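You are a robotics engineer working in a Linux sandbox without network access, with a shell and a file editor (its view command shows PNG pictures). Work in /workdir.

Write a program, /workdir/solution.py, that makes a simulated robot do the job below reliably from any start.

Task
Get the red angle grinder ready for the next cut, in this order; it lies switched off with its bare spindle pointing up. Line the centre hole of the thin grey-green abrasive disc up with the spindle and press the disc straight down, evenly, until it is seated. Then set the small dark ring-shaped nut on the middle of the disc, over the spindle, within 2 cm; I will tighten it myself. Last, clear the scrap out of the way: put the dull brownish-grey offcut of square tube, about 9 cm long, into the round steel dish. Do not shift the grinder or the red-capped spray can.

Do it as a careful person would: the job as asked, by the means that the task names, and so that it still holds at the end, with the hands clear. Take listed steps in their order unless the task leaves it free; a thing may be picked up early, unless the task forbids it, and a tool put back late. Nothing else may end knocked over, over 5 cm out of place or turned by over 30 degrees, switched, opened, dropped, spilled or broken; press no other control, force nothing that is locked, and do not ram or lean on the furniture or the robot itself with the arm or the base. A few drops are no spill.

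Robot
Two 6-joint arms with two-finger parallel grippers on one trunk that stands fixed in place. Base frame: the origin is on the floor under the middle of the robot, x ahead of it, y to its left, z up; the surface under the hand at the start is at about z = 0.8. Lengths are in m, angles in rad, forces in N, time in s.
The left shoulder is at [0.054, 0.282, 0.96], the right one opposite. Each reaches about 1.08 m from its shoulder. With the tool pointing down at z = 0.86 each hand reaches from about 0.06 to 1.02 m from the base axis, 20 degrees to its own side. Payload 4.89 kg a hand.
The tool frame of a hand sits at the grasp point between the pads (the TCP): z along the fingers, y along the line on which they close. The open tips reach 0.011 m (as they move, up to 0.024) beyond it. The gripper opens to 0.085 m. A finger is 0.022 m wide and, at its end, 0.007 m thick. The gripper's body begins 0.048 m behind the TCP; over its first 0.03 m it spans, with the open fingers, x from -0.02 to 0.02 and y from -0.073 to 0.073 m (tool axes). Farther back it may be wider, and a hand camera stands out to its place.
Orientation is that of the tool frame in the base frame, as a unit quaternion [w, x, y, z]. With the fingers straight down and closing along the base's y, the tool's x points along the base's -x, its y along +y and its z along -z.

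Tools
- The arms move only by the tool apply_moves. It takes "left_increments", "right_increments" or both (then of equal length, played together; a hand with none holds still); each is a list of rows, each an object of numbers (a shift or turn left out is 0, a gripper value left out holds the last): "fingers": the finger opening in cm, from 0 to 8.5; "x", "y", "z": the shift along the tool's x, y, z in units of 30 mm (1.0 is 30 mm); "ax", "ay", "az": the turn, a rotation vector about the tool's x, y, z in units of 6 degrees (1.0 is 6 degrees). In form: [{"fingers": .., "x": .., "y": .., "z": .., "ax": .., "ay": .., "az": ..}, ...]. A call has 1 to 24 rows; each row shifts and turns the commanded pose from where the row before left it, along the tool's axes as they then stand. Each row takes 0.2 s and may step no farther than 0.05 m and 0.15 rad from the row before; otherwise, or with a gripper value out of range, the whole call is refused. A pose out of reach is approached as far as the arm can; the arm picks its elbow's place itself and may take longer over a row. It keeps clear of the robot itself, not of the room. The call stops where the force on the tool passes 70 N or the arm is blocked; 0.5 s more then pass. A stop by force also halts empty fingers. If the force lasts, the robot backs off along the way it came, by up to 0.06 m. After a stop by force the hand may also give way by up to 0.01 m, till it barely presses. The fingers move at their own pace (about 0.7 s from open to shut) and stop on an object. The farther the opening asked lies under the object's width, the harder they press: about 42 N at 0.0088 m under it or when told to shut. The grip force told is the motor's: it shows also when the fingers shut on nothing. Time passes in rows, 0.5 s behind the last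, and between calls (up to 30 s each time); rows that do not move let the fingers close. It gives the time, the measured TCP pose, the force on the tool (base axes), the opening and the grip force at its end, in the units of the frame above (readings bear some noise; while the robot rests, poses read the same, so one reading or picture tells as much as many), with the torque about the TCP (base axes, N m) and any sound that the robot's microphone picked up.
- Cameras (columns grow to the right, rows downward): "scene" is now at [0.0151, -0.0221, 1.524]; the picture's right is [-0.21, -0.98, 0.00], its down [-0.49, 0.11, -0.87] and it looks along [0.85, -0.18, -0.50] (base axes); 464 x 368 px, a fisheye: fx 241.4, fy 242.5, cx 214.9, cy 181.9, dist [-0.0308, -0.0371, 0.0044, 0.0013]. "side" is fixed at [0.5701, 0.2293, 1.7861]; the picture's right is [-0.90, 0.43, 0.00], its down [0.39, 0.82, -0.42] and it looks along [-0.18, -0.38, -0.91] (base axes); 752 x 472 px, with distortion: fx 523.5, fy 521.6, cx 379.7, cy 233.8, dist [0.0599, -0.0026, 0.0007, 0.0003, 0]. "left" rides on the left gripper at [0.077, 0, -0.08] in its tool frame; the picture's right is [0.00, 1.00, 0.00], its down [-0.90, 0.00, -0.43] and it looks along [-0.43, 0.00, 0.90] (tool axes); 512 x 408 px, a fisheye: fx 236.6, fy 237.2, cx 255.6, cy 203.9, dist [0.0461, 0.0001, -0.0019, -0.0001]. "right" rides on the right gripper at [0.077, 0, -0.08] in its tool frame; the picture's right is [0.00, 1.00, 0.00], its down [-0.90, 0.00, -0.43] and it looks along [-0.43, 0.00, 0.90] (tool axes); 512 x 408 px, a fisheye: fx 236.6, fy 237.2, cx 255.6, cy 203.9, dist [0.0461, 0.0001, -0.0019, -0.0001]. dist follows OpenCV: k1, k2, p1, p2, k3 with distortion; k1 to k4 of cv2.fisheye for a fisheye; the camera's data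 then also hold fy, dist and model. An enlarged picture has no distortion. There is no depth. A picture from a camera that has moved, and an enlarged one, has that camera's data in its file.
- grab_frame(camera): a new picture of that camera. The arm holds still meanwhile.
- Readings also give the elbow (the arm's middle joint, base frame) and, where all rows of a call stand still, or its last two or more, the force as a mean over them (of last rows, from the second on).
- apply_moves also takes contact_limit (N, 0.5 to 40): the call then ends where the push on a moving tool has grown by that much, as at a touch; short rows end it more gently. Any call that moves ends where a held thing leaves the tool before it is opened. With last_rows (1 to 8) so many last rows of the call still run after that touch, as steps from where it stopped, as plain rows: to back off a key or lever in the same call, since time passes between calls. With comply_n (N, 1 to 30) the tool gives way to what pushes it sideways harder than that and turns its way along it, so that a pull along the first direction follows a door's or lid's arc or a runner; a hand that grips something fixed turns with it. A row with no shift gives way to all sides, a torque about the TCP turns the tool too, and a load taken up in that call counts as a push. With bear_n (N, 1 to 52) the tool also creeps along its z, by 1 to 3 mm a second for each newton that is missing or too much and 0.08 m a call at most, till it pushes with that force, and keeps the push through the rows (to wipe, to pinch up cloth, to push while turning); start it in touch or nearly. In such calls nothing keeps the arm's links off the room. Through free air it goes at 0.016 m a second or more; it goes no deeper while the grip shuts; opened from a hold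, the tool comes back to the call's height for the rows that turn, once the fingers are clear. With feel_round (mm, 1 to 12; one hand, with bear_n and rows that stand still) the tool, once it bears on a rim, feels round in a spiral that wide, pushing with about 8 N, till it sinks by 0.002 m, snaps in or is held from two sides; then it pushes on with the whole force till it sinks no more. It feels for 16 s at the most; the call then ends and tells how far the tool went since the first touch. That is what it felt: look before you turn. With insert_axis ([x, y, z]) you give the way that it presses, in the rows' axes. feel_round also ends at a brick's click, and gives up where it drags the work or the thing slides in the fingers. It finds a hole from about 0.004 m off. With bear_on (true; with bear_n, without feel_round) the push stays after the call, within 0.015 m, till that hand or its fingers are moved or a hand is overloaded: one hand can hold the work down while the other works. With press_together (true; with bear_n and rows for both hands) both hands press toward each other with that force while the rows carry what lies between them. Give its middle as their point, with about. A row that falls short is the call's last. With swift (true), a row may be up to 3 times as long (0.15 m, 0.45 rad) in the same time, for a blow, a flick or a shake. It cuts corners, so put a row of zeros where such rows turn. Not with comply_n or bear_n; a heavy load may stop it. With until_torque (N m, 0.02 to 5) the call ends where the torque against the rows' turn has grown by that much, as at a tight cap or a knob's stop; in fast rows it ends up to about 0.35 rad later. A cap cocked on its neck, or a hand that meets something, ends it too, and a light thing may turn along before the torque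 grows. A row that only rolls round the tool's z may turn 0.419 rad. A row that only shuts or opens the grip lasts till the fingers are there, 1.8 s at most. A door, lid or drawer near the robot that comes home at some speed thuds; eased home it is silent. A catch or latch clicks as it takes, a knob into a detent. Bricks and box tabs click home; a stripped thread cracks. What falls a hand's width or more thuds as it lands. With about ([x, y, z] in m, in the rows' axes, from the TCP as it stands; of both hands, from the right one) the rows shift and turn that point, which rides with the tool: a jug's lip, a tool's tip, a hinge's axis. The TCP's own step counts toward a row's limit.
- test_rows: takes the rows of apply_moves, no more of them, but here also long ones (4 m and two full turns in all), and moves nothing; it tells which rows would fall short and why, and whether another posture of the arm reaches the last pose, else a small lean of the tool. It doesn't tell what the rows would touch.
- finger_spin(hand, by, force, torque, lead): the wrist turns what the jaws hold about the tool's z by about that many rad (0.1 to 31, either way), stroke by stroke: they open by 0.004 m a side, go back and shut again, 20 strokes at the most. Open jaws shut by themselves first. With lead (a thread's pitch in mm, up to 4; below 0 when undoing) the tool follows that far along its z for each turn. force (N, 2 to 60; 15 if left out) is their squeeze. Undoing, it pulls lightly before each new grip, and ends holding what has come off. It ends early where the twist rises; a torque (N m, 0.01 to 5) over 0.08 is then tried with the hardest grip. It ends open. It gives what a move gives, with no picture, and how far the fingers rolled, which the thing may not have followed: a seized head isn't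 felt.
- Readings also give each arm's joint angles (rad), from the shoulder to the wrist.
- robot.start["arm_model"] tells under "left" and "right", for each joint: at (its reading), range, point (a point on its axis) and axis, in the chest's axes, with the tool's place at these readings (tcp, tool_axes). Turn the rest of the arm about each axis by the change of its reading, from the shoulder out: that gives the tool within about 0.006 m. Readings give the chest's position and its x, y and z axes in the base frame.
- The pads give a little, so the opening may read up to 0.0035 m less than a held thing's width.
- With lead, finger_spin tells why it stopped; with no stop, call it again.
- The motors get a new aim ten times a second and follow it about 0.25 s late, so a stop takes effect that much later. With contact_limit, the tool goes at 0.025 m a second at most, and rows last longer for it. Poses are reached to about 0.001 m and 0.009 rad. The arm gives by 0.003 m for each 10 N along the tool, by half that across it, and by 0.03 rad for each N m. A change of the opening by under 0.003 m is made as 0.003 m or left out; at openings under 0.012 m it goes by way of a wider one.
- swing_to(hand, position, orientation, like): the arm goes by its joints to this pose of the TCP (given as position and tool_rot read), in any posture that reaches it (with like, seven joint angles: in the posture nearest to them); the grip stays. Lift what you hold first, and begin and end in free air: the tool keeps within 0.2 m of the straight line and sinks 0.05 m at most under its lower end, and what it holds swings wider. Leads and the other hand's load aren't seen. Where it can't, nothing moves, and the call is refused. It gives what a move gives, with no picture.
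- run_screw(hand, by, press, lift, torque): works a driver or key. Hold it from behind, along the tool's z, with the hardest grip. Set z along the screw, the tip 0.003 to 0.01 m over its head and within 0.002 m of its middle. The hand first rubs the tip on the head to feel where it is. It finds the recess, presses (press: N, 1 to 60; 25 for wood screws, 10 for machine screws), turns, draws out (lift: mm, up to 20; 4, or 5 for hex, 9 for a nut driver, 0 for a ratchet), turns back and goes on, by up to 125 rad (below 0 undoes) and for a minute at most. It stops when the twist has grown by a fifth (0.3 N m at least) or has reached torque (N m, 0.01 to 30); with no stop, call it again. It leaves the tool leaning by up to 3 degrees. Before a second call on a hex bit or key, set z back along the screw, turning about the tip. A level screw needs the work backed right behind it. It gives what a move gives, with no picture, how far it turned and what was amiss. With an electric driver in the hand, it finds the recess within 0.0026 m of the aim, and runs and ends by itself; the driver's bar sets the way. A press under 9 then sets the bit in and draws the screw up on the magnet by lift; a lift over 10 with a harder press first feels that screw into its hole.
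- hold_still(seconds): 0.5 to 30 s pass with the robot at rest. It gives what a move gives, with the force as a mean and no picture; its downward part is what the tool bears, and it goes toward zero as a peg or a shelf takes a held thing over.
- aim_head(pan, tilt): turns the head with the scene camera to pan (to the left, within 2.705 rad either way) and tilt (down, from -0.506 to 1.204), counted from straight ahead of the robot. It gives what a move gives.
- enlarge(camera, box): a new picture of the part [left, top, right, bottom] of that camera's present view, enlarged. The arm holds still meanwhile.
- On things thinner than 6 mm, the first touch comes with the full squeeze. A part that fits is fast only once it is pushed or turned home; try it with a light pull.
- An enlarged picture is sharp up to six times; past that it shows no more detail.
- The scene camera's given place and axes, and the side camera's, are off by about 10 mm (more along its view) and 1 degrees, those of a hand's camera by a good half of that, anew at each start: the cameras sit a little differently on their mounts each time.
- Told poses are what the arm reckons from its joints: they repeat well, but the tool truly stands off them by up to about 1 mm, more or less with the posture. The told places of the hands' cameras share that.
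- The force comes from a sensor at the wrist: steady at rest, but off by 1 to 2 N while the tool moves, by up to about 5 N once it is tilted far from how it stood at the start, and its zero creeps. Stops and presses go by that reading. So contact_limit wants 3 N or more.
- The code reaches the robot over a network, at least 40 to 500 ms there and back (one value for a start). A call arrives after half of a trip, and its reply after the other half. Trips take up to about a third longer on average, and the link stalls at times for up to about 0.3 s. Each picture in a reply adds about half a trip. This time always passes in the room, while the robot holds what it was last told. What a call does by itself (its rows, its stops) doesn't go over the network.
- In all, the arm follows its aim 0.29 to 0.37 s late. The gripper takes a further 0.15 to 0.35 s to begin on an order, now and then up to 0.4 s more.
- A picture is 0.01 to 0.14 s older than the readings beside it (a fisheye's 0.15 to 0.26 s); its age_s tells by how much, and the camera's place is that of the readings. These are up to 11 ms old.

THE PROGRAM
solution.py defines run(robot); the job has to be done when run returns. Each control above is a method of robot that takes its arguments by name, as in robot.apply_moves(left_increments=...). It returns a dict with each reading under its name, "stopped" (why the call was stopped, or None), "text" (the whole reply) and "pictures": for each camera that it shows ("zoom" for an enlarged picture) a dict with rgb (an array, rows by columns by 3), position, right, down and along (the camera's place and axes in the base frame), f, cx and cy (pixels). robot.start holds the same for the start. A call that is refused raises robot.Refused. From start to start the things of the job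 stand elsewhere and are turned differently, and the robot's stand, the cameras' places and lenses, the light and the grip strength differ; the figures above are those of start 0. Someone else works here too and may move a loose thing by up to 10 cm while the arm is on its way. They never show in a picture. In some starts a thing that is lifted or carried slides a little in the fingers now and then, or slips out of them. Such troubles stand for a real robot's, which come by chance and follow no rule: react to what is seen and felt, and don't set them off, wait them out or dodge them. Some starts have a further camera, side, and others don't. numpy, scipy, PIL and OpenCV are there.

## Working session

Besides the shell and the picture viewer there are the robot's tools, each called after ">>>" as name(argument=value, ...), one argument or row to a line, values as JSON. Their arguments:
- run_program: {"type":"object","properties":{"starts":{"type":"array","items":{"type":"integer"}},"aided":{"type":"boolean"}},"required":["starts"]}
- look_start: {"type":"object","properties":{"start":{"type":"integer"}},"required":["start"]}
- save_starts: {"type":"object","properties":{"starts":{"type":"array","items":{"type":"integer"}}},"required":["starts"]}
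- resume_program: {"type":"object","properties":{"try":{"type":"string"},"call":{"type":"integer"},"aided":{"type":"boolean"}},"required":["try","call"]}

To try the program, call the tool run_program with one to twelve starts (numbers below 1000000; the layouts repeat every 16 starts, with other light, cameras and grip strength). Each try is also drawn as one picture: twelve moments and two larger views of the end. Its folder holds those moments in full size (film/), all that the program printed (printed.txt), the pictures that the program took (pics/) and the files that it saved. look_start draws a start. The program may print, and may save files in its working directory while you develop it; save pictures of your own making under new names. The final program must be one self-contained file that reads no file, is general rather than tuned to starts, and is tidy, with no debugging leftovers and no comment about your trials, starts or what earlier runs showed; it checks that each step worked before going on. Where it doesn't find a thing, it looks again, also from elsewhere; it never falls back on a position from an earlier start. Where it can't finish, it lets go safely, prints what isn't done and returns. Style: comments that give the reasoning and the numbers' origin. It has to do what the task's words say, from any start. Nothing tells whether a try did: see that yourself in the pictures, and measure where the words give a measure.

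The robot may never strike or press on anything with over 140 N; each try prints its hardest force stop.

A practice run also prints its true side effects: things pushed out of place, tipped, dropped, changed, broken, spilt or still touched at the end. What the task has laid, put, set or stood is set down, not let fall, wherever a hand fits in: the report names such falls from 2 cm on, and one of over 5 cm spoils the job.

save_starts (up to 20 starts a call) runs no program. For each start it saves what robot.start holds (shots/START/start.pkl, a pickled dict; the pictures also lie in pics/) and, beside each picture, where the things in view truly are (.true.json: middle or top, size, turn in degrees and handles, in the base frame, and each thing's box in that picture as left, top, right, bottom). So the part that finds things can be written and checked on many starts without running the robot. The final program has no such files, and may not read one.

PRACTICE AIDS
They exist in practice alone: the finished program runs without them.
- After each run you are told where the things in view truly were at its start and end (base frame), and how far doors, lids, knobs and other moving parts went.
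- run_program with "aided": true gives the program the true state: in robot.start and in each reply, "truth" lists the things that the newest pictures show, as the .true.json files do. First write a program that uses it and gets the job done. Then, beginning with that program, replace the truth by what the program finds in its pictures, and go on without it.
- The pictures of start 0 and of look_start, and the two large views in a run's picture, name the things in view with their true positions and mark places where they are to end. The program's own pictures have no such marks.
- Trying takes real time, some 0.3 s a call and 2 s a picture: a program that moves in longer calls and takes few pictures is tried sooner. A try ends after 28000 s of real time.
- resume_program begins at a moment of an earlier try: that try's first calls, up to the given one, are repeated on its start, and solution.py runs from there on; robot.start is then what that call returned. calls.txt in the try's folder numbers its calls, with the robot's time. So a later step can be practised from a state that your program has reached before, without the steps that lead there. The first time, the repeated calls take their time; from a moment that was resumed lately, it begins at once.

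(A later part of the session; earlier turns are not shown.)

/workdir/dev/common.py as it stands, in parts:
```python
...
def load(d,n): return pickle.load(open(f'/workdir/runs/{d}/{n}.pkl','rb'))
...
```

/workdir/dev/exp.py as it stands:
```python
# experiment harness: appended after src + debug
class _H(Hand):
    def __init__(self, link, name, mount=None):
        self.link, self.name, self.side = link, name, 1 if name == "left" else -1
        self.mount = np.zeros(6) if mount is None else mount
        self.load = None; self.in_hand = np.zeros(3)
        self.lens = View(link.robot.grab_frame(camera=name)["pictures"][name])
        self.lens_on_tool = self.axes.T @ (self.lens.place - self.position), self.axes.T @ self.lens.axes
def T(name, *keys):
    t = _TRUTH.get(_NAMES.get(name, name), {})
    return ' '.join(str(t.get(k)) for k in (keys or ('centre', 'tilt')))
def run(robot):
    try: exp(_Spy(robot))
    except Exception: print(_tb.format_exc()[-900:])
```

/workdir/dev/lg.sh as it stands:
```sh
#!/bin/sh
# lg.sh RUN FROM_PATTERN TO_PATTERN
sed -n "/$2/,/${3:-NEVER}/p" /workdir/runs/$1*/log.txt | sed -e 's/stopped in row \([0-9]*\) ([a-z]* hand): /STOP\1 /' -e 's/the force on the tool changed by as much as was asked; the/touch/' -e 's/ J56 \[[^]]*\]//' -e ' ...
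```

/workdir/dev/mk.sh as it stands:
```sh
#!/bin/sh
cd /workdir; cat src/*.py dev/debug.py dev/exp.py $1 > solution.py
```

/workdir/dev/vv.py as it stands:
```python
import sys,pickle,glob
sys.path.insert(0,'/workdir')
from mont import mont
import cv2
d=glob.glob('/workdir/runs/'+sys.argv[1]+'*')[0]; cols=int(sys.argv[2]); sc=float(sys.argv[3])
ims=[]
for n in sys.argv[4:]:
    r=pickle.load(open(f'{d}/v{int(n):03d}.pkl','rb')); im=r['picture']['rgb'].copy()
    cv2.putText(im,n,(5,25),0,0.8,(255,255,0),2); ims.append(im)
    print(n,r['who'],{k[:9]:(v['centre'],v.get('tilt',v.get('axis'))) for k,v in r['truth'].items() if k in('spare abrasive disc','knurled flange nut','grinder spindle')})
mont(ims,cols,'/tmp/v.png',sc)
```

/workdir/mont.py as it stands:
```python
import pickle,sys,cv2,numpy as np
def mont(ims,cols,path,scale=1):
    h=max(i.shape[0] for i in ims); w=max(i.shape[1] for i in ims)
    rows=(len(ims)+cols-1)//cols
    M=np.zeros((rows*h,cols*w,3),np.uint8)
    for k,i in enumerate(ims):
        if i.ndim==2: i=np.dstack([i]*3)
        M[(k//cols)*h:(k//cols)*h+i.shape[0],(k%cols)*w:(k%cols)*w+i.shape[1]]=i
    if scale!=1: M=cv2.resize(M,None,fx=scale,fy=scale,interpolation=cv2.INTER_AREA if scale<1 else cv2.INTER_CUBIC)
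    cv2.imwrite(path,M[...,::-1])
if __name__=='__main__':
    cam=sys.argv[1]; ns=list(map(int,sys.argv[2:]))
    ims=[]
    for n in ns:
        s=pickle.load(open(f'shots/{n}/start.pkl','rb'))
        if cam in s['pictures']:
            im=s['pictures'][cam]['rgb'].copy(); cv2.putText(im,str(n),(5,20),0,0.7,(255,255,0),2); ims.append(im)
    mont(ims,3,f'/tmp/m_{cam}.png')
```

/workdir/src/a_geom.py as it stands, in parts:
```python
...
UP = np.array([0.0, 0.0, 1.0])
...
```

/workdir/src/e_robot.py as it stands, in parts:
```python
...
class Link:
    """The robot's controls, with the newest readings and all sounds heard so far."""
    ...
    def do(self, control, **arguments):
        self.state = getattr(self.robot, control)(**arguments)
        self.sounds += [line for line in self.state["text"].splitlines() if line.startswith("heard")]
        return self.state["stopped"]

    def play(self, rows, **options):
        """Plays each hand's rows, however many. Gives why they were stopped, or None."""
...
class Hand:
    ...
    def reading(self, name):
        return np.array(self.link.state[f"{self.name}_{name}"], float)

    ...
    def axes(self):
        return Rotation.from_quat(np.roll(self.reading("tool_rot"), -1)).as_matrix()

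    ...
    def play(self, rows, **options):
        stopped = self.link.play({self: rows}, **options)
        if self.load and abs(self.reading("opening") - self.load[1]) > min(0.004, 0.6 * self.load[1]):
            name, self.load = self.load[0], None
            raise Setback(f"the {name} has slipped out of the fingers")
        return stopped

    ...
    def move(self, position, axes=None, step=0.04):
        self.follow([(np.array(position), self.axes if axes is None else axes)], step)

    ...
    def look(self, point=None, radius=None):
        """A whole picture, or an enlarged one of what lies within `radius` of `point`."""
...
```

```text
truly, at the end (base frame, m): grinder spindle middle [0.492, 0.172, 0.875], turned to -1.6 degrees (shut 0.0, open 360.0); knurled flange nut middle [0.492, 0.172, 0.882], turned -158.0 degrees; spare abrasive disc middle [0.492, 0.172, 0.877], turned 128.0 degrees; dull tube offcut middle [0.379, -0.2, 0.824], turned 90.0 degrees; steel parts dish middle [0.38, -0.2, 0.821], turned 90.0 degrees; lid middle [0.67, -0.1, 0.973], turned 90.0 degrees; tape lock middle [0.529, -0.253, 0.818], slid to 0.0 (shut 0.0, open 0.012); earth clamp middle [0.727, -0.385, 0.909], turned 96.0 degrees; tape measure middle [0.521, -0.218, 0.818], turned 113.0 degrees; marked wedge middle [0.665, 0.319, 0.838], turned 152.0 degrees; earth clamp lever middle [0.733, -0.433, 0.926], turned to -0.3 degrees (shut -4.0, open 36.0); grinder switch middle [0.394, 0.213, 0.832], slid to -0.0 (shut 0.0, open 0.013); angle grinder middle [0.371, 0.18, 0.834], turned -3.0 degrees; spray can middle [0.67, -0.1, 0.889], turned 90.0 degrees; combination square middle [0.416, -0.46, 0.809], turned 164.0 degrees; rule lock nut middle [0.424, -0.487, 0.812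], turned to 0.0 degrees (shut 0.0, open 120.0)
truly, parts that move: grinder spindle turns from 0 (shut) to 360 (open) degrees: -0 at the start, -2.2 to 1.5 on the way, -1.6 at the end; grinder switch slides from 0 (shut) to 13 (open) mm: 0 at the start, 0 to 0 on the way, -0 at the end; earth clamp lever turns from -4 (shut) to 36 (open) degrees: -0.3 at the start, -0.3 to -0.3 on the way, -0.3 at the end; rule lock nut turns from 0 (shut) to 120 (open) degrees: 0 at the start, 0 to 0 on the way, 0 at the end; spindle lock button slides from 0 (shut) to 4 (open) mm: -0 at the start, -0 to -0 on the way, -0 at the end; tape lock slides from 0 (shut) to 12 (open) mm: 0 at the start, 0 to 0 on the way, 0 at the end; tape hook slides from 0 (shut) to 1000 (open) mm: -0 at the start, -0 to -0 on the way, -0 at the end; mains switch turns from 0 (shut) to 90 (open) degrees: 90 at the start, 90 to 90 on the way, 90 at the end
Trying again: the nut has slipped out of the fingers.
The disc is seated, the nut lies loose on it, and the offcut is in the dish.

start 7: the program ran to its end; ended at 417 s after 214 calls; force stops 0; side effects: none; picture: runs/025_start7/film.png
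truly, at the start (base frame, m): grinder spindle middle [0.443, 0.176, 0.874], turned to -0.0 degrees (shut 0.0, open 360.0); knurled flange nut middle [0.5, 0.04, 0.804], turned 90.0 degrees; spare abrasive disc middle [0.62, -0.1, 1.0], turned 90.0 degrees; dull tube offcut middle [0.35, -0.014, 0.81], turned 90.0 degrees; steel parts dish middle [0.33, -0.2, 0.821], turned 90.0 degrees; lid middle [0.62, -0.1, 0.973], turned 90.0 degrees; spray can middle [0.62, -0.1, 0.889], turned 90.0 degrees; tape measure middle [0.471, -0.218, 0.818], turned 113.0 degrees; earth clamp middle [0.677, -0.385, 0.909], turned 96.0 degrees; earth clamp lever middle [0.683, -0.433, 0.926], turned to -0.3 degrees (shut -4.0, open 36.0); wrist strap middle [0.444, -0.106, 0.803]; spindle lock button middle [0.474, 0.173, 0.842], slid to -0.0 (shut 0.0, open 0.004); angle grinder middle [0.321, 0.181, 0.835], turned -3.0 degrees; grinder switch middle [0.344, 0.214, 0.831], slid to 0.0 (shut 0.0, open 0.013)
truly, at the end (base frame, m): grinder spindle middle [0.444, 0.175, 0.875], turned to -0.3 degrees (shut 0.0, open 360.0); knurled flange nut middle [0.487, 0.09, 0.804], turned 86.0 degrees; spare abrasive disc middle [0.444, 0.175, 0.877], turned 127.0 degrees; dull tube offcut middle [0.35, -0.014, 0.81], turned 90.0 degrees; steel parts dish middle [0.33, -0.2, 0.821], turned 90.0 degrees; lid middle [0.62, -0.1, 0.973], turned 90.0 degrees; earth clamp middle [0.675, -0.385, 0.903], turned 96.0 degrees; earth clamp lever middle [0.68, -0.433, 0.92], turned to -0.3 degrees (shut -4.0, open 36.0); marked wedge middle [0.615, 0.319, 0.838], turned 152.0 degrees; tape hook middle [0.518, -0.244, 0.818], slid to -0.0 (shut 0.0, open 1.0); tape measure middle [0.471, -0.218, 0.818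], turned 113.0 degrees; spray can middle [0.62, -0.1, 0.889], turned 90.0 degrees; grinder switch middle [0.346, 0.213, 0.83], slid to 0.0 (shut 0.0, open 0.013); angle grinder middle [0.323, 0.181, 0.834], turned -3.0 degrees; welded chair frame middle [0.676, 0.276, 0.813], turned 138.0 degrees; wrist strap middle [0.444, -0.106, 0.803]
truly, parts that move: grinder spindle turns from 0 (shut) to 360 (open) degrees: -0 at the start, -0.4 to -0 on the way, -0.3 at the end; earth clamp lever turns from -4 (shut) to 36 (open) degrees: -0.3 at the start, -0.3 to -0.3 on the way, -0.3 at the end; spindle lock button slides from 0 (shut) to 4 (open) mm: -0 at the start, -0 to -0 on the way, -0 at the end; grinder switch slides from 0 (shut) to 13 (open) mm: 0 at the start, 0 to 0 on the way, 0 at the end; tape hook slides from 0 (shut) to 1000 (open) mm: -0 at the start, -0 to -0 on the way, -0 at the end; tape lock slides from 0 (shut) to 12 (open) mm: 0 at the start, 0 to 0 on the way, 0 at the end; mains switch turns from 0 (shut) to 90 (open) degrees: 90 at the start, 90 to 90 on the way, 90 at the end; long tube tail turns from -30 (shut) to 90 (open) degrees: -0 at the start, -0 to -0 on the way, -0 at the end
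Trying again: the nut is not where it was.
Trying again: the nut is not where it was.
Trying again: the nut is not where it was.
Trying again: the nut is not where it was.
Trying again: the nut is not where it was.
Trying again: the nut is not where it was.
Trying again: the nut is not where it was.
Trying again: the nut is not where it was.
Giving up: it went wrong time after time. Not done: setting the nut on the disc, putting the offcut into the dish.

start 8: the program ran to its end; ended at 434 s after 214 calls; force stops 0; side effects: none; picture: runs/025_start8/film.png
truly, at the start (base frame, m): grinder spindle middle [0.542, 0.176, 0.875], turned to -0.0 degrees (shut 0.0, open 360.0); knurled flange nut middle [0.6, 0.04, 0.804], turned 90.0 degrees; spare abrasive disc middle [0.72, -0.1, 1.0], turned 90.0 degrees; dull tube offcut middle [0.45, -0.014, 0.81], turned 90.0 degrees; steel parts dish middle [0.43, -0.2, 0.821], turned 90.0 degrees; spindle lock button middle [0.574, 0.173, 0.842], slid to -0.0 (shut 0.0, open 0.004); grinder switch middle [0.444, 0.214, 0.83], slid to 0.0 (shut 0.0, open 0.013); angle grinder middle [0.421, 0.181, 0.834], turned -3.0 degrees; lid middle [0.72, -0.1, 0.973], turned 90.0 degrees; marked wedge middle [0.715, 0.32, 0.838], turned 152.0 degrees; tape measure middle [0.571, -0.218, 0.818], turned 113.0 degrees
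truly, at the end (base frame, m): grinder spindle middle [0.543, 0.173, 0.875], turned to -39.1 degrees (shut 0.0, open 360.0); knurled flange nut middle [0.543, 0.172, 0.882], turned -128.0 degrees; spare abrasive disc middle [0.543, 0.172, 0.877], turned 93.0 degrees; dull tube offcut middle [0.432, -0.2, 0.824], turned 90.0 degrees; steel parts dish middle [0.43, -0.2, 0.821], turned 90.0 degrees; grinder switch middle [0.445, 0.214, 0.832], slid to -0.0 (shut 0.0, open 0.013); spindle lock button middle [0.574, 0.171, 0.842], slid to -0.0 (shut 0.0, open 0.004); tape lock middle [0.579, -0.252, 0.818], slid to 0.0 (shut 0.0, open 0.012); tape measure middle [0.571, -0.218, 0.818], turned 113.0 degrees; lid middle [0.72, -0.1, 0.973], turned 90.0 degrees; angle grinder middle [0.421, 0.181, 0.834], turned -4.0 degrees; marked wedge middle [0.715, 0.32, 0.838], turned 152.0 degrees; earth clamp middle [0.778, -0.385, 0.909], turned 96.0 degrees; earth clamp lever middle [0.783, -0.432, 0.926], turned to -0.3 degrees (shut -4.0, open 36.0); combination square middle [0.466, -0.46, 0.809], turned 164.0 degrees; rule lock nut middle [0.474, -0.487, 0.812], turned to 0.0 degrees (shut 0.0, open 120.0)
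truly, parts that move: grinder spindle turns from 0 (shut) to 360 (open) degrees: -0 at the start, -39.7 to 0.1 on the way, -39.1 at the end; spindle lock button slides from 0 (shut) to 4 (open) mm: -0 at the start, -0 to -0 on the way, -0 at the end; grinder switch slides from 0 (shut) to 13 (open) mm: 0 at the start, 0 to 0 on the way, -0 at the end; earth clamp lever turns from -4 (shut) to 36 (open) degrees: -0.3 at the start, -0.3 to -0.3 on the way, -0.3 at the end; tape hook slides from 0 (shut) to 1000 (open) mm: -0 at the start, -0 to -0 on the way, -0 at the end; tape lock slides from 0 (shut) to 12 (open) mm: 0 at the start, 0 to 0 on the way, 0 at the end; rule lock nut turns from 0 (shut) to 120 (open) degrees: 0 at the start, 0 to 0 on the way, 0 at the end; mains switch turns from 0 (shut) to 90 (open) degrees: 90 at the start, 90 to 90 on the way, 90 at the end
Trying again: the nut is not where it was.
The disc is seated, the nut lies loose on it, and the offcut is in the dish.

start 9: the program ran to its end; ended at 384 s after 200 calls; force stops 0; side effects: none; picture: runs/025_start9/film.png
truly, at the start (base frame, m): grinder spindle middle [0.492, 0.175, 0.875], turned to -0.0 degrees (shut 0.0, open 360.0); knurled flange nut middle [0.55, 0.04, 0.804], turned 90.0 degrees; spare abrasive disc middle [0.67, -0.1, 1.0], turned 90.0 degrees; dull tube offcut middle [0.4, -0.014, 0.81], turned 90.0 degrees; steel parts dish middle [0.38, -0.2, 0.821], turned 90.0 degrees; lid middle [0.67, -0.1, 0.973], turned 90.0 degrees; spray can middle [0.67, -0.1, 0.889], turned 90.0 degrees; tape measure middle [0.521, -0.218, 0.818], turned 113.0 degrees; wrist strap middle [0.494, -0.106, 0.803]; earth clamp middle [0.727, -0.385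, 0.909], turned 96.0 degrees; earth clamp lever middle [0.733, -0.433, 0.926], turned to -0.3 degrees (shut -4.0, open 36.0); spindle lock button middle [0.524, 0.173, 0.842], slid to -0.0 (shut 0.0, open 0.004); angle grinder middle [0.371, 0.181, 0.834], turned -3.0 degrees; grinder switch middle [0.394, 0.213, 0.83], slid to 0.0 (shut 0.0, open 0.013)
truly, at the end (base frame, m): grinder spindle middle [0.493, 0.176, 0.875], turned to -5.5 degrees (shut 0.0, open 360.0); knurled flange nut middle [0.493, 0.176, 0.882], turned -112.0 degrees; spare abrasive disc middle [0.493, 0.176, 0.877], turned 127.0 degrees; dull tube offcut middle [0.378, -0.197, 0.824], turned 90.0 degrees; steel parts dish middle [0.38, -0.2, 0.821], turned 90.0 degrees; lid middle [0.67, -0.1, 0.973], turned 90.0 degrees; tape lock middle [0.529, -0.253, 0.818], slid to 0.0 (shut 0.0, open 0.012); earth clamp middle [0.727, -0.385, 0.909], turned 96.0 degrees; tape measure middle [0.521, -0.218, 0.818], turned 113.0 degrees; marked wedge middle [0.665, 0.319, 0.838], turned 152.0 degrees; earth clamp lever middle [0.733, -0.433, 0.926], turned to -0.3 degrees (shut -4.0, open 36.0); grinder switch middle [0.393, 0.211, 0.832], slid to -0.0 (shut 0.0, open 0.013); angle grinder middle [0.371, 0.177, 0.834], turned 0.0 degrees; spray can middle [0.67, -0.1, 0.889], turned 90.0 degrees; combination square middle [0.416, -0.46, 0.809], turned 164.0 degrees; rule lock nut middle [0.424, -0.487, 0.812], turned to 0.0 degrees (shut 0.0, open 120.0)
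truly, parts that move: grinder spindle turns from 0 (shut) to 360 (open) degrees: -0 at the start, -5.7 to -0 on the way, -5.5 at the end; earth clamp lever turns from -4 (shut) to 36 (open) degrees: -0.3 at the start, -0.3 to -0.3 on the way, -0.3 at the end; spindle lock button slides from 0 (shut) to 4 (open) mm: -0 at the start, -0 to -0 on the way, -0 at the end; grinder switch slides from 0 (shut) to 13 (open) mm: 0 at the start, 0 to 0 on the way, -0 at the end; tape lock slides from 0 (shut) to 12 (open) mm: 0 at the start, 0 to 0 on the way, 0 at the end; tape hook slides from 0 (shut) to 1000 (open) mm: -0 at the start, -0 to -0 on the way, -0 at the end; mains switch turns from 0 (shut) to 90 (open) degrees: 90 at the start, 90 to 90 on the way, 90 at the end; long tube tail turns from -30 (shut) to 90 (open) degrees: -0 at the start, -0 to -0 on the way, -0 at the end
The disc is seated, the nut lies loose on it, and the offcut is in the dish.

start 10: the program ran to its end; ended at 391 s after 196 calls; force stops 0; side effects: none; picture: runs/025_start10/film.png
truly, at the start (base frame, m): grinder spindle middle [0.443, 0.176, 0.874], turned to -0.0 degrees (shut 0.0, open 360.0); knurled flange nut middle [0.5, 0.04, 0.804], turned 90.0 degrees; spare abrasive disc middle [0.62, -0.1, 1.0], turned 90.0 degrees; dull tube offcut middle [0.35, -0.014, 0.81], turned 90.0 degrees; steel parts dish middle [0.33, -0.2, 0.821], turned 90.0 degrees; lid middle [0.62, -0.1, 0.973], turned 90.0 degrees; earth clamp middle [0.677, -0.385, 0.909], turned 96.0 degrees; earth clamp lever middle [0.682, -0.433, 0.926], turned to -0.3 degrees (shut -4.0, open 36.0); spray can middle [0.62, -0.1, 0.889], turned 90.0 degrees; tape lock middle [0.479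, -0.253, 0.818], slid to 0.0 (shut 0.0, open 0.012); tape measure middle [0.471, -0.218, 0.818], turned 113.0 degrees; spindle lock button middle [0.474, 0.173, 0.842], slid to -0.0 (shut 0.0, open 0.004); marked wedge middle [0.615, 0.319, 0.838], turned 152.0 degrees; rusty angle iron middle [0.702, -0.475, 0.825], turned -174.0 degrees; wrist strap middle [0.444, -0.106, 0.803]; angle grinder middle [0.321, 0.181, 0.835], turned -3.0 degrees
truly, at the end (base frame, m): grinder spindle middle [0.444, 0.173, 0.875], turned to -27.0 degrees (shut 0.0, open 360.0); knurled flange nut middle [0.444, 0.173, 0.882], turned -137.0 degrees; spare abrasive disc middle [0.444, 0.173, 0.877], turned 100.0 degrees; dull tube offcut middle [0.33, -0.202, 0.824], turned 89.0 degrees; steel parts dish middle [0.33, -0.2, 0.821], turned 90.0 degrees; lid middle [0.62, -0.1, 0.973], turned 90.0 degrees; earth clamp middle [0.675, -0.385, 0.903], turned 96.0 degrees; earth clamp lever middle [0.68, -0.433, 0.92], turned to -0.3 degrees (shut -4.0, open 36.0); marked wedge middle [0.615, 0.319, 0.838], turned 152.0 degrees; tape lock middle [0.479, -0.253, 0.818], slid to 0.0 (shut 0.0, open 0.012); spindle lock button middle [0.476, 0.172, 0.842], slid to -0.0 (shut 0.0, open 0.004); tape measure middle [0.471, -0.218, 0.818], turned 113.0 degrees; spray can middle [0.62, -0.1, 0.889], turned 90.0 degrees; grinder switch middle [0.346, 0.213, 0.832], slid to 0.0 (shut 0.0, open 0.013); angle grinder middle [0.323, 0.18, 0.834], turned -3.0 degrees; welded chair frame middle [0.676, 0.276, 0.813], turned 138.0 degrees
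truly, parts that move: grinder spindle turns from 0 (shut) to 360 (open) degrees: -0 at the start, -27.1 to -0 on the way, -27 at the end; earth clamp lever turns from -4 (shut) to 36 (open) degrees: -0.3 at the start, -0.3 to -0.3 on the way, -0.3 at the end; tape lock slides from 0 (shut) to 12 (open) mm: 0 at the start, 0 to 0 on the way, 0 at the end; spindle lock button slides from 0 (shut) to 4 (open) mm: -0 at the start, -0 to -0 on the way, -0 at the end; grinder switch slides from 0 (shut) to 13 (open) mm: 0 at the start, 0 to 0 on the way, 0 at the end; tape hook slides from 0 (shut) to 1000 (open) mm: -0 at the start, -0 to -0 on the way, -0 at the end; mains switch turns from 0 (shut) to 90 (open) degrees: 90 at the start, 90 to 90 on the way, 90 at the end; long tube tail turns from -30 (shut) to 90 (open) degrees: -0 at the start, -0 to -0 on the way, -0 at the end
The disc is seated, the nut lies loose on it, and the offcut is in the dish.

start 11: the program ran to its end; ended at 382 s after 188 calls; force stops 0; side effects: none; picture: runs/025_start11/film.png
truly, at the start (base frame, m): grinder spindle middle [0.492, 0.175, 0.875], turned to -0.0 degrees (shut 0.0, open 360.0); knurled flange nut middle [0.55, 0.04, 0.804], turned 90.0 degrees; spare abrasive disc middle [0.67, -0.1, 1.0], turned 90.0 degrees; dull tube offcut middle [0.4, -0.014, 0.81], turned 90.0 degrees; steel parts dish middle [0.38, -0.2, 0.821], turned 90.0 degrees; lid middle [0.67, -0.1, 0.973], turned 90.0 degrees; spray can middle [0.67, -0.1, 0.889], turned 90.0 degrees; tape measure middle [0.521, -0.218, 0.818], turned 113.0 degrees; wrist strap middle [0.494, -0.106, 0.803]; earth clamp middle [0.727, -0.385, 0.909], turned 96.0 degrees; marked wedge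 middle [0.665, 0.319, 0.838], turned 152.0 degrees; earth clamp lever middle [0.733, -0.433, 0.926], turned to -0.3 degrees (shut -4.0, open 36.0); grinder switch middle [0.394, 0.213, 0.83], slid to 0.0 (shut 0.0, open 0.013); angle grinder middle [0.371, 0.181, 0.834], turned -3.0 degrees; welded chair frame middle [0.726, 0.276, 0.813], turned 138.0 degrees; combination square middle [0.416, -0.46, 0.809], turned 164.0 degrees
truly, at the end (base frame, m): grinder spindle middle [0.493, 0.173, 0.875], turned to -3.3 degrees (shut 0.0, open 360.0); knurled flange nut middle [0.493, 0.172, 0.882], turned -123.0 degrees; spare abrasive disc middle [0.493, 0.173, 0.877], turned 127.0 degrees; dull tube offcut middle [0.382, -0.201, 0.824], turned 90.0 degrees; steel parts dish middle [0.38, -0.2, 0.821], turned 90.0 degrees; lid middle [0.67, -0.1, 0.973], turned 90.0 degrees; tape lock middle [0.529, -0.253, 0.818], slid to 0.0 (shut 0.0, open 0.012); earth clamp middle [0.727, -0.385, 0.909], turned 96.0 degrees; tape measure middle [0.521, -0.218, 0.818], turned 113.0 degrees; marked wedge middle [0.665, 0.319, 0.838], turned 152.0 degrees; earth clamp lever middle [0.733, -0.433, 0.926], turned to -0.3 degrees (shut -4.0, open 36.0); grinder switch middle [0.395, 0.213, 0.832], slid to -0.0 (shut 0.0, open 0.013); angle grinder middle [0.371, 0.181, 0.834], turned -3.0 degrees; spray can middle [0.67, -0.1, 0.889], turned 90.0 degrees; combination square middle [0.416, -0.46, 0.809], turned 164.0 degrees; rule lock nut middle [0.424, -0.487, 0.812], turned to 0.0 degrees (shut 0.0, open 120.0)
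truly, parts that move: grinder spindle turns from 0 (shut) to 360 (open) degrees: -0 at the start, -4.3 to -0 on the way, -3.3 at the end; earth clamp lever turns from -4 (shut) to 36 (open) degrees: -0.3 at the start, -0.3 to -0.3 on the way, -0.3 at the end; grinder switch slides from 0 (shut) to 13 (open) mm: 0 at the start, 0 to 0 on the way, -0 at the end; spindle lock button slides from 0 (shut) to 4 (open) mm: -0 at the start, -0 to -0 on the way, -0 at the end; tape lock slides from 0 (shut) to 12 (open) mm: 0 at the start, 0 to 0 on the way, 0 at the end; tape hook slides from 0 (shut) to 1000 (open) mm: -0 at the start, -0 to -0 on the way, -0 at the end; mains switch turns from 0 (shut) to 90 (open) degrees: 90 at the start, 90 to 90 on the way, 90 at the end; long tube tail turns from -30 (shut) to 90 (open) degrees: -0 at the start, -0 to -0 on the way, -0 at the end
The disc is seated, the nut lies loose on it, and the offcut is in the dish.

start 12: the program ran to its end; ended at 355 s after 191 calls; force stops 0; side effects: none; picture: runs/025_start12/film.png
truly, at the start (base frame, m): grinder spindle middle [0.443, 0.176, 0.874], turned to -0.0 degrees (shut 0.0, open 360.0); knurled flange nut middle [0.5, 0.04, 0.804], turned 90.0 degrees; spare abrasive disc middle [0.62, -0.1, 1.0], turned 90.0 degrees; dull tube offcut middle [0.35, -0.014, 0.81], turned 90.0 degrees; steel parts dish middle [0.33, -0.2, 0.821], turned 90.0 degrees; lid middle [0.62, -0.1, 0.973], turned 90.0 degrees; spray can middle [0.62, -0.1, 0.889], turned 90.0 degrees; earth clamp middle [0.677, -0.385, 0.909], turned 96.0 degrees; tape measure middle [0.471, -0.218, 0.818], turned 113.0 degrees; earth clamp lever middle [0.682, -0.433, 0.926], turned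 to -0.3 degrees (shut -4.0, open 36.0); marked wedge middle [0.615, 0.319, 0.838], turned 152.0 degrees; grinder switch middle [0.344, 0.214, 0.831], slid to 0.0 (shut 0.0, open 0.013); angle grinder middle [0.321, 0.181, 0.835], turned -3.0 degrees; wrist strap middle [0.444, -0.106, 0.803]; welded chair frame middle [0.676, 0.276, 0.813], turned 138.0 degrees
truly, at the end (base frame, m): grinder spindle middle [0.444, 0.173, 0.875], turned to -21.5 degrees (shut 0.0, open 360.0); knurled flange nut middle [0.444, 0.172, 0.882], turned -154.0 degrees; spare abrasive disc middle [0.444, 0.173, 0.877], turned 106.0 degrees; dull tube offcut middle [0.33, -0.201, 0.824], turned 91.0 degrees; steel parts dish middle [0.33, -0.2, 0.821], turned 90.0 degrees; lid middle [0.62, -0.1, 0.973], turned 90.0 degrees; earth clamp middle [0.675, -0.385, 0.903], turned 96.0 degrees; earth clamp lever middle [0.68, -0.433, 0.92], turned to -0.3 degrees (shut -4.0, open 36.0); marked wedge middle [0.615, 0.319, 0.838], turned 152.0 degrees; tape lock middle [0.479, -0.253, 0.818], slid to 0.0 (shut 0.0, open 0.012); spindle lock button middle [0.476, 0.172, 0.842], slid to -0.0 (shut 0.0, open 0.004); tape measure middle [0.471, -0.218, 0.818], turned 113.0 degrees; spray can middle [0.62, -0.1, 0.889], turned 90.0 degrees; grinder switch middle [0.346, 0.212, 0.832], slid to 0.0 (shut 0.0, open 0.013); angle grinder middle [0.323, 0.18, 0.834], turned -3.0 degrees; welded chair frame middle [0.676, 0.276, 0.813], turned 138.0 degrees
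truly, parts that move: grinder spindle turns from 0 (shut) to 360 (open) degrees: -0 at the start, -21.7 to -0 on the way, -21.5 at the end; earth clamp lever turns from -4 (shut) to 36 (open) degrees: -0.3 at the start, -0.3 to -0.3 on the way, -0.3 at the end; grinder switch slides from 0 (shut) to 13 (open) mm: 0 at the start, 0 to 0 on the way, 0 at the end; spindle lock button slides from 0 (shut) to 4 (open) mm: -0 at the start, -0 to -0 on the way, -0 at the end; tape hook slides from 0 (shut) to 1000 (open) mm: -0 at the start, -0 to -0 on the way, -0 at the end; tape lock slides from 0 (shut) to 12 (open) mm: 0 at the start, 0 to 0 on the way, 0 at the end; mains switch turns from 0 (shut) to 90 (open) degrees: 90 at the start, 90 to 90 on the way, 90 at the end; long tube tail turns from -30 (shut) to 90 (open) degrees: -0 at the start, -0 to -0 on the way, -0 at the end
The disc is seated, the nut lies loose on it, and the offcut is in the dish.

start 13: the program ran to its end; ended at 431 s after 197 calls; force stops 0; side effects: none; picture: runs/025_start13/film.png
truly, at the start (base frame, m): grinder spindle middle [0.492, 0.175, 0.875], turned to -0.0 degrees (shut 0.0, open 360.0); knurled flange nut middle [0.55, 0.04, 0.804], turned 90.0 degrees; spare abrasive disc middle [0.67, -0.1, 1.0], turned 90.0 degrees; dull tube offcut middle [0.4, -0.014, 0.81], turned 90.0 degrees; steel parts dish middle [0.38, -0.2, 0.821], turned 90.0 degrees; lid middle [0.67, -0.1, 0.973], turned 90.0 degrees; spray can middle [0.67, -0.1, 0.889], turned 90.0 degrees; tape measure middle [0.521, -0.218, 0.818], turned 113.0 degrees; spindle lock button middle [0.524, 0.173, 0.842], slid to -0.0 (shut 0.0, open 0.004); earth clamp middle [0.727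, -0.385, 0.909], turned 96.0 degrees; earth clamp lever middle [0.733, -0.433, 0.926], turned to -0.3 degrees (shut -4.0, open 36.0); wrist strap middle [0.494, -0.106, 0.803]; angle grinder middle [0.371, 0.181, 0.834], turned -3.0 degrees; grinder switch middle [0.394, 0.213, 0.83], slid to 0.0 (shut 0.0, open 0.013); marked wedge middle [0.665, 0.319, 0.838], turned 152.0 degrees
truly, at the end (base frame, m): grinder spindle middle [0.493, 0.174, 0.875], turned to -41.7 degrees (shut 0.0, open 360.0); knurled flange nut middle [0.493, 0.174, 0.882], turned 144.0 degrees; spare abrasive disc middle [0.493, 0.174, 0.877], turned 88.0 degrees; dull tube offcut middle [0.379, -0.2, 0.824], turned 90.0 degrees; steel parts dish middle [0.38, -0.2, 0.821], turned 90.0 degrees; lid middle [0.67, -0.1, 0.973], turned 90.0 degrees; tape lock middle [0.529, -0.253, 0.818], slid to 0.0 (shut 0.0, open 0.012); earth clamp middle [0.727, -0.385, 0.909], turned 96.0 degrees; marked wedge middle [0.665, 0.319, 0.838], turned 152.0 degrees; tape measure middle [0.521, -0.218, 0.818], turned 113.0 degrees; earth clamp lever middle [0.733, -0.433, 0.926], turned to -0.3 degrees (shut -4.0, open 36.0); grinder switch middle [0.394, 0.212, 0.832], slid to -0.0 (shut 0.0, open 0.013); angle grinder middle [0.371, 0.18, 0.834], turned -2.0 degrees; spray can middle [0.67, -0.1, 0.889], turned 90.0 degrees; combination square middle [0.416, -0.46, 0.809], turned 164.0 degrees; rule lock nut middle [0.424, -0.487, 0.812], turned to 0.0 degrees (shut 0.0, open 120.0)
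truly, parts that move: grinder spindle turns from 0 (shut) to 360 (open) degrees: -0 at the start, -42.5 to 0.6 on the way, -41.7 at the end; spindle lock button slides from 0 (shut) to 4 (open) mm: -0 at the start, -0 to -0 on the way, -0 at the end; earth clamp lever turns from -4 (shut) to 36 (open) degrees: -0.3 at the start, -0.3 to -0.3 on the way, -0.3 at the end; grinder switch slides from 0 (shut) to 13 (open) mm: 0 at the start, 0 to 0 on the way, -0 at the end; tape lock slides from 0 (shut) to 12 (open) mm: 0 at the start, 0 to 0 on the way, 0 at the end; tape hook slides from 0 (shut) to 1000 (open) mm: -0 at the start, -0 to -0 on the way, -0 at the end; mains switch turns from 0 (shut) to 90 (open) degrees: 90 at the start, 90 to 90 on the way, 90 at the end; long tube tail turns from -30 (shut) to 90 (open) degrees: -0 at the start, -0 to -0 on the way, -0 at the end
The disc is seated, the nut lies loose on it, and the offcut is in the dish.

start 14: the program ran to its end; ended at 415 s after 191 calls; force stops 0; side effects: none; picture: runs/025_start14/film.png
truly, at the start (base frame, m): grinder spindle middle [0.443, 0.176, 0.874], turned to -0.0 degrees (shut 0.0, open 360.0); knurled flange nut middle [0.5, 0.04, 0.804], turned 90.0 degrees; spare abrasive disc middle [0.62, -0.1, 1.0], turned 90.0 degrees; dull tube offcut middle [0.35, -0.014, 0.81], turned 90.0 degrees; steel parts dish middle [0.33, -0.2, 0.821], turned 90.0 degrees; lid middle [0.62, -0.1, 0.973], turned 90.0 degrees; marked wedge middle [0.615, 0.319, 0.838], turned 152.0 degrees; spray can middle [0.62, -0.1, 0.889], turned 90.0 degrees; spindle lock button middle [0.474, 0.173, 0.842], slid to -0.0 (shut 0.0, open 0.004); earth clamp middle [0.677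, -0.385, 0.909], turned 96.0 degrees; tape hook middle [0.518, -0.244, 0.818], slid to -0.0 (shut 0.0, open 1.0); tape measure middle [0.471, -0.218, 0.818], turned 113.0 degrees; earth clamp lever middle [0.682, -0.433, 0.926], turned to -0.3 degrees (shut -4.0, open 36.0); welded chair frame middle [0.676, 0.276, 0.813], turned 138.0 degrees; grinder switch middle [0.344, 0.214, 0.831], slid to 0.0 (shut 0.0, open 0.013); wrist strap middle [0.444, -0.106, 0.803]
truly, at the end (base frame, m): grinder spindle middle [0.444, 0.172, 0.875], turned to -171.3 degrees (shut 0.0, open 360.0); knurled flange nut middle [0.444, 0.171, 0.882], turned -90.0 degrees; spare abrasive disc middle [0.444, 0.172, 0.877], turned -45.0 degrees; dull tube offcut middle [0.331, -0.201, 0.824], turned 90.0 degrees; steel parts dish middle [0.33, -0.2, 0.821], turned 90.0 degrees; lid middle [0.62, -0.1, 0.973], turned 90.0 degrees; earth clamp middle [0.675, -0.385, 0.903], turned 96.0 degrees; earth clamp lever middle [0.68, -0.433, 0.92], turned to -0.3 degrees (shut -4.0, open 36.0); marked wedge middle [0.615, 0.319, 0.838], turned 152.0 degrees; tape lock middle [0.479, -0.253, 0.818], slid to 0.0 (shut 0.0, open 0.012); spindle lock button middle [0.476, 0.171, 0.842], slid to -0.0 (shut 0.0, open 0.004); tape measure middle [0.471, -0.218, 0.818], turned 113.0 degrees; spray can middle [0.62, -0.1, 0.889], turned 90.0 degrees; grinder switch middle [0.346, 0.212, 0.832], slid to 0.0 (shut 0.0, open 0.013); angle grinder middle [0.323, 0.18, 0.834], turned -3.0 degrees; welded chair frame middle [0.676, 0.276, 0.813], turned 138.0 degrees
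truly, parts that move: grinder spindle turns from 0 (shut) to 360 (open) degrees: -0 at the start, -172.1 to -0 on the way, -171.3 at the end; spindle lock button slides from 0 (shut) to 4 (open) mm: -0 at the start, -0 to -0 on the way, -0 at the end; tape hook slides from 0 (shut) to 1000 (open) mm: -0 at the start, -0 to -0 on the way, -0 at the end; earth clamp lever turns from -4 (shut) to 36 (open) degrees: -0.3 at the start, -0.3 to -0.3 on the way, -0.3 at the end; grinder switch slides from 0 (shut) to 13 (open) mm: 0 at the start, 0 to 0 on the way, 0 at the end; tape lock slides from 0 (shut) to 12 (open) mm: 0 at the start, 0 to 0 on the way, 0 at the end; mains switch turns from 0 (shut) to 90 (open) degrees: 90 at the start, 90 to 90 on the way, 90 at the end; long tube tail turns from -30 (shut) to 90 (open) degrees: -0 at the start, -0 to -0 on the way, -0 at the end
Trying again: the nut has slipped out of the fingers.
The disc is seated, the nut lies loose on it, and the offcut is in the dish.
```

```bash
cd /workdir; cat > dev/ts.py <<'E'
import pickle,glob,sys
last=None
for f in sorted(glob.glob('/workdir/runs/'+sys.argv[1]+'/v*.pkl')):
    d=pickle.load(open(f,'rb')); t=d['truth']
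    cur=[(t[n]['centre'],t[n].get('yaw'),t[n].get('tilt')) if n in t else None for n in sys.argv[2:]]
    if cur!=last: print(f[-7:-4],d['who'],*cur)
    last=cur
E
python3 dev/ts.py 025_start12 'earth clamp' 'angle grinder'; echo;  python3 dev/ts.py 025_start9 'angle grinder'; sh dev/lg.sh 025_start7 'FIND nut \[2' | grep -E 'FIND|PIN|TROUB|pick' | head -22; python3 dev/vv.py 025_start7 3 0.7 27 28 32 >/dev/null
```

```text
000 survey:600 ([0.677, -0.385, 0.909], 96.0, 1) None
002 survey:600 ([0.677, -0.385, 0.909], 96.0, 1) ([0.321, 0.181, 0.835], -3.0, 1)
006 survey:600 ([0.676, -0.385, 0.909], 96.0, 1) ([0.321, 0.181, 0.835], -3.0, 1)
010 survey:600 ([0.676, -0.385, 0.909], 96.0, 2) ([0.321, 0.181, 0.835], -3.0, 1)
012 survey:600 ([0.676, -0.385, 0.909], 96.0, 2) ([0.322, 0.181, 0.835], -3.0, 1)
014 close_views:646 ([0.675, -0.385, 0.908], 96.0, 2) ([0.322, 0.181, 0.835], -3.0, 1)
017 take_disc:756 ([0.674, -0.385, 0.908], 96.0, 3) ([0.322, 0.181, 0.835], -3.0, 1)
020 put_disc_on_spindle:776 ([0.674, -0.385, 0.908], 96.0, 3) ([0.323, 0.181, 0.835], -3.0, 1)
023 fit_disc:816 ([0.675, -0.385, 0.907], 96.0, 3) ([0.323, 0.181, 0.835], -3.0, 1)
024 seek:634 ([0.674, -0.385, 0.906], 96.0, 3) ([0.323, 0.181, 0.835], -3.0, 1)
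026 seek:634 ([0.674, -0.385, 0.906], 96.0, 3) ([0.323, 0.181, 0.834], -3.0, 1)
027 pick:712 ([0.674, -0.385, 0.906], 96.0, 3) ([0.323, 0.181, 0.835], -3.0, 1)
030 start_nut:857 ([0.674, -0.385, 0.906], 96.0, 3) ([0.323, 0.18, 0.835], -3.0, 0)
034 run_nut_down:893 ([0.674, -0.385, 0.906], 96.0, 3) ([0.323, 0.18, 0.834], -3.0, 2)
040 close_views:646 ([0.675, -0.385, 0.903], 96.0, 2) ([0.323, 0.18, 0.834], -3.0, 2)

000 survey:600 None
002 survey:600 ([0.371, 0.181, 0.834], -3.0, 1)
031 start_nut:857 ([0.371, 0.178, 0.834], -2.0, 1)
034 start_nut:867 ([0.371, 0.178, 0.834], -1.0, 2)
035 run_nut_down:893 ([0.371, 0.177, 0.834], -1.0, 2)
036 run_nut_down:893 ([0.371, 0.177, 0.834], 0.0, 2)
040 run_nut_down:893 ([0.371, 0.177, 0.834], -1.0, 2)
042 close_views:646 ([0.371, 0.177, 0.834], 0.0, 2)
 FIND nut [23 24 25] -> [0.5 0.0401 0.8073] 3 [0.83 0.27 0.25] 0.44 TRUE [0.5 0.04 0.804] 0
#71 160.4 pick:709 L n1 [0.5301 -0.0197 1.1009] F [0.3 -0.3 -0.4] op 0.0464 
 PIN pick:712 nut [26] -> [0.5005 0.0405 0.8073] -3 [0.72] 0.96 TRUE [0.5 0.04 0.804] 0
#74 166.2 pick:713 L n6 [0.5003 0.0402 0.8507] F [0.9 -0.2 0.1] op 0.0464 
!! TROUBLE pick:712 the nut is not where it was
 PIN pick:712 nut [27] -> None None [0.05] 0.96 TRUE [0.487 0.09 0.804] 0
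 FIND nut [28 29 30] -> [0.487 0.0905 0.8073] 0 [0.83 0.29 0.28] 0.58 TRUE [0.487 0.09 0.804] 0
#86 185.5 pick:709 L n1 [0.53 -0.0202 1.0997] F [1.4 -0.9 0.0] op 0.0464 
 PIN pick:712 nut [31] -> [0.4881 0.0904 0.8073] 5 [0.73] 0.96 TRUE [0.487 0.09 0.804] 0
#89 192.1 pick:713 L n6 [0.4881 0.09 0.8508] F [0.1 -0.9 0.6] op 0.0464 
 PIN pick:712 nut [32] -> [0.4881 0.0904 0.8073] 9 [0.63] 0.94 TRUE [0.487 0.09 0.804] 0
#91 194.3 pick:713 L n3 [0.4882 0.0908 0.8394] F [0.9 -0.8 0.3] op 0.0464 
#92 199.1 pick:715 L n23 [0.4884 0.0901 0.8222] F [0.2 -0.8 0.4] op 0.0464 cl3 STOP19 touch 
#93 200.6 pick:725 L n3 [0.4882 0.0904 0.8243] F [0.2 -0.6 -0.3] op 0.0464 
!! TROUBLE pick:726 the nut is not where it was
 PIN pick:726 nut [33] -> None None [0.09] 0.94 TRUE [0.487 0.09 0.804] 0
 FIND nut [34 35 36] -> [0.487 0.0906 0.8078] 4 [0.84 0.28 0.27] 0.49 TRUE [0.487 0.09 0.804] 0
#105 219.5 pick:709 L n1 [0.5174 0.03 1.1009] F [1.0 -1.1 -0.6] op 0.0464 
 PIN pick:712 nut [37] -> [0.4882 0.0904 0.8078] 4 [0.72] 0.97 TRUE [0.487 0.09 0.804] 0
#108 226.1 pick:713 L n6 [0.4881 0.0904 0.8527] F [0.5 -0.5 0.2] op 0.0464 
 PIN pick:712 nut [38] -> [0.488 0.0906 0.8078] 9 [0.61] 0.96 TRUE [0.487 0.09 0.804] 0
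#110 228.3 pick:713 L n3 [0.4879 0.0905 0.8392] F [0.4 -1.2 0.2] op 0.0464 
```

```bash
cd /workdir; python3 dev/vv.py 025_start7 4 0.6 28 31 32 33 >/dev/null; sh dev/lg.sh 025_start9 'brake' 'run_nut_down:893' | cut -c1-170; for s in 6 14; do grep -B4 -A1 TROUBLE runs/025_start$s/log.txt | sed -e 's/ J56 \[[^]]*\]//' | cut -c1-200; done; grep NOD runs/025_start{6,14}/log.txt
```

```text
#84 159.0 brake:838 R n1 [0.5198 -0.2997 1.1138] F [-1.0 -0.5 -7.9] op 0.0 
#85 163.3 brake:840 R n18 [0.4758 0.1127 0.909] F [0.0 -1.2 -6.6] op 0.0 
#86 164.7 brake:841 R n3 [0.477 0.1115 0.8984] F [-0.6 -0.8 -6.7] op 0.0 
#87 167.0 brake:842 R n16 [0.477 0.1113 0.8915] F [-0.6 -1.1 -6.3] op 0.0 cl3 STOP9 touch 
#88 168.5 brake:844 R n4 [0.4774 0.1094 0.8895] F [-1.1 -7.3 2.6] op 0.0 {'bear_n': 1.0 'bear_on': 1} RF 2.6 0.8895
#89 170.2 start_nut:856 L n5 [0.4328 0.2252 0.9325] F [-0.3 0.0 0.5] op 0.032 
#91 172.1 start_nut:856 L n5 [0.4765 0.1888 0.9325] F [0.1 0.0 -0.1] op 0.032 
 PIN start_nut:858 disc [31 32] -> [0.4908 0.1732 0.8791] -1 [0.7] 0.61 TRUE [0.492 0.174 0.877] 1
#93 174.0 start_nut:860 L n5 [0.4905 0.1732 0.918] F [0.0 -0.3 0.2] op 0.032 
 PIN start_nut:863 nut [33] -> [0.4889 0.1732 0.9016] 10 [0.44] 0.92 TRUE [0.491 0.173 0.898] 0
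#95 175.7 start_nut:864 L n4 [0.4931 0.1733 0.9166] F [-0.2 -0.1 0.4] op 0.032 
#96 177.3 start_nut:864 L n4 [0.4922 0.1731 0.9162] F [-0.1 -0.4 0.2] op 0.032 
#97 179.3 start_nut:865 L n8 [0.4921 0.1738 0.9113] F [0.1 0.6 0.7] op 0.032 cl3 STOP7 touch c 
#98 183.7 start_nut:866 L n18 [0.4922 0.1737 0.9089] F [0.7 0.4 3.4] op 0.032 {'bear_n': 3.2} RF 0.2 0.8892
 PIN start_nut:867 nut [34] -> [0.4907 0.1721 0.8929] -8 [0.36] 0.91 TRUE [0.492 0.174 0.89] 1
#100 185.9 start_nut:870 L n1 [0.4919 0.1734 0.9083] F [-0.2 0.1 1.0] op 0.04 
#101 187.4 start_nut:871 L n4 [0.4929 0.1731 0.9224] F [-0.3 0.2 0.5] op 0.04 
#102 188.7 run_nut_down:881 L n1 [0.4928 0.173 0.9225] F [-0.2 0.1 0.2] op 0.0179 
#103 192.1 run_nut_down:884 L n13 [0.4918 0.1734 0.9231] F [0.1 -0.1 0.4] op 0.0179 
#104 193.6 run_nut_down:885 L n4 [0.4913 0.1723 0.9193] F [-0.1 0.0 0.7] op 0.0179 
#105 194.9 run_nut_down:886 L n8 [0.491 0.172 0.9182] F [0.0 0.0 0.7] op 0.0179 cl3 STOP4 touch c 
#106 199.4 run_nut_down:888 L n18 [0.4915 0.1724 0.9167] F [-2.3 1.3 6.1] op 0.0185 {'bear_n': 5.7} RF 1.7 0.8889
#107 201.1 run_nut_down:889 L n5 [0.4913 0.1719 0.9452] F [0.3 -0.1 0.4] op 0.0179 
 PIN run_nut_down:893 nut [35] -> [0.4912 0.1728 0.893 ] 1 [0.48] 0.92 TRUE [0.492 0.174 0.889] 2
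#75 172.4 pick:725 L n3 [0.551, 0.0408, 0.8232] F [-0.5, 0.2, 0.4] op 0.0459   
  PIN pick:726 nut [28] guess [0.5505 0.0411 0.8067] -> [0.5505 0.0407 0.8067] -5 [0.66] 0.99 TRUE [0.55, 0.04, 0.804] 0
#77 175.5 pick:727 L n1 [0.551, 0.0408, 0.8234] F [-0.4, 0.1, 0.0] op 0.0319   
#78 180.8 travel:663 L n24 [0.3949, 0.2565, 0.9328] F [0.4, -0.9, 0.3] op 0.0227  stopped in row 22 (left hand): the held thing left the tool; the commanded pose is now the ['heard: thud']
!! TROUBLE travel:663 the nut has slipped out of the fingers
#79 182.5 withdraw:958 L n1 [0.395, 0.2569, 0.9333] F [0.2, -0.8, 0.3] op 0.0409   
#78 177.6 pick:725 L n3 [0.4999, 0.0411, 0.8242] F [-0.6, 0.4, 0.5] op 0.0465   
  PIN pick:726 nut [29] guess [0.5001 0.0407 0.8074] -> [0.4999 0.0406 0.8074] -5 [0.67] 0.98 TRUE [0.5, 0.04, 0.804] 0
#80 180.8 pick:727 L n1 [0.4999, 0.041, 0.8244] F [-0.9, 0.0, 0.1] op 0.0319   
#81 183.1 travel:663 L n24 [0.4767, 0.0751, 0.9325] F [-0.5, -0.4, 0.1] op 0.0227  stopped in row 7 (left hand): the held thing left the tool; the commanded pose is now the  
!! TROUBLE travel:663 the nut has slipped out of the fingers
#82 184.8 withdraw:958 L n1 [0.4766, 0.0752, 0.9326] F [-0.5, -0.5, 0.1] op 0.04   
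runs/025_start6/log.txt:  NOD None hub [0.492  0.1763 0.8777] [0.2  0.16 0.12] TRUE [0.374, 0.243, 0.804] 0
runs/025_start6/log.txt:  NOD [0.4921 0.1731 0.8865] hub [0.4922 0.1733 0.8777] [0.64 0.18 0.17] TRUE [0.492, 0.172, 0.882] 2
runs/025_start14/log.txt:  NOD None hub [0.4439 0.176  0.8781] [0.21 0.16 0.12] TRUE [0.497, 0.024, 0.804] 180
runs/025_start14/log.txt:  NOD [0.4438 0.1711 0.8858] hub [0.4438 0.1718 0.8781] [0.66 0.18 0.16] TRUE [0.444, 0.171, 0.882] 178
```

View /tmp/v.png

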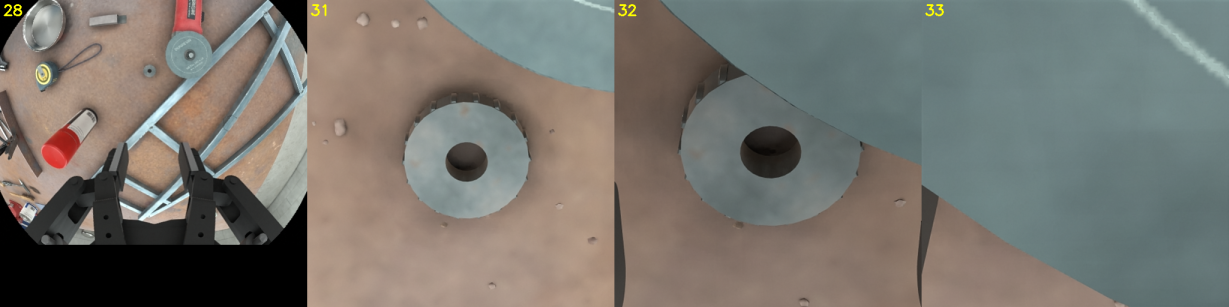

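```bash
cd /workdir; grep -h "brake:841" runs/025*/log.txt | sed 's/.*F \[\([^]]*\)\].*/\1/' | tr '\n' '|'; grep -h "brake:844" runs/025*/log.txt | sed 's/.*F \[\([^]]*\)\].*/\1/' | tr '\n' '|'; cat > dev/x5.py <<'E'
def exp(robot):
    link = Link(robot); link.do('hold_still', seconds=0.5)
    right = _H(link, 'right'); left = _H(link, 'left')
    print(right.position, right.reading('contact_force'))
    right.play([{}] * 6, bear_n=4.2, bear_on=True, insert_axis=(right.axes.T @ UP).tolist())
    print(right.position, right.reading('contact_force'), link.state['stopped'])
    for i in range(3):
        link.do('hold_still', seconds=2); left.look()
        print(right.position, right.reading('contact_force'), T('angle grinder', 'centre', 'yaw', 'tilt'))
        left.move(left.position + [0, 0.01, 0])
E
sh dev/mk.sh dev/x5.py
```

```text
-1.4, -1.0, 2.5|-0.2, 5.9, 0.4|3.0, -3.8, -3.1|0.5, -2.1, 4.3|2.3, -0.7, 0.1|-2.0, 2.3, 1.0|-2.4, 5.0, -0.2|0.3, -0.8, 0.8|-1.1, -1.2, -1.6|2.7, 1.0, 1.6|-0.6, -0.8, -6.7|-1.1, -2.8, 5.2|-0.8, 3.1, 4.4|1.8, -7.1, 2.0|0.1, -4.2, 6.3|1.4, -2.7, 3.9|-2.0, 0.8, 3.5|-2.7, 2.8, 2.2|0.5, -0.7, 2.6|-2.4, -4.4, 2.3|3.2, -0.6, 4.0|-1.1, -7.3, 2.6|
```

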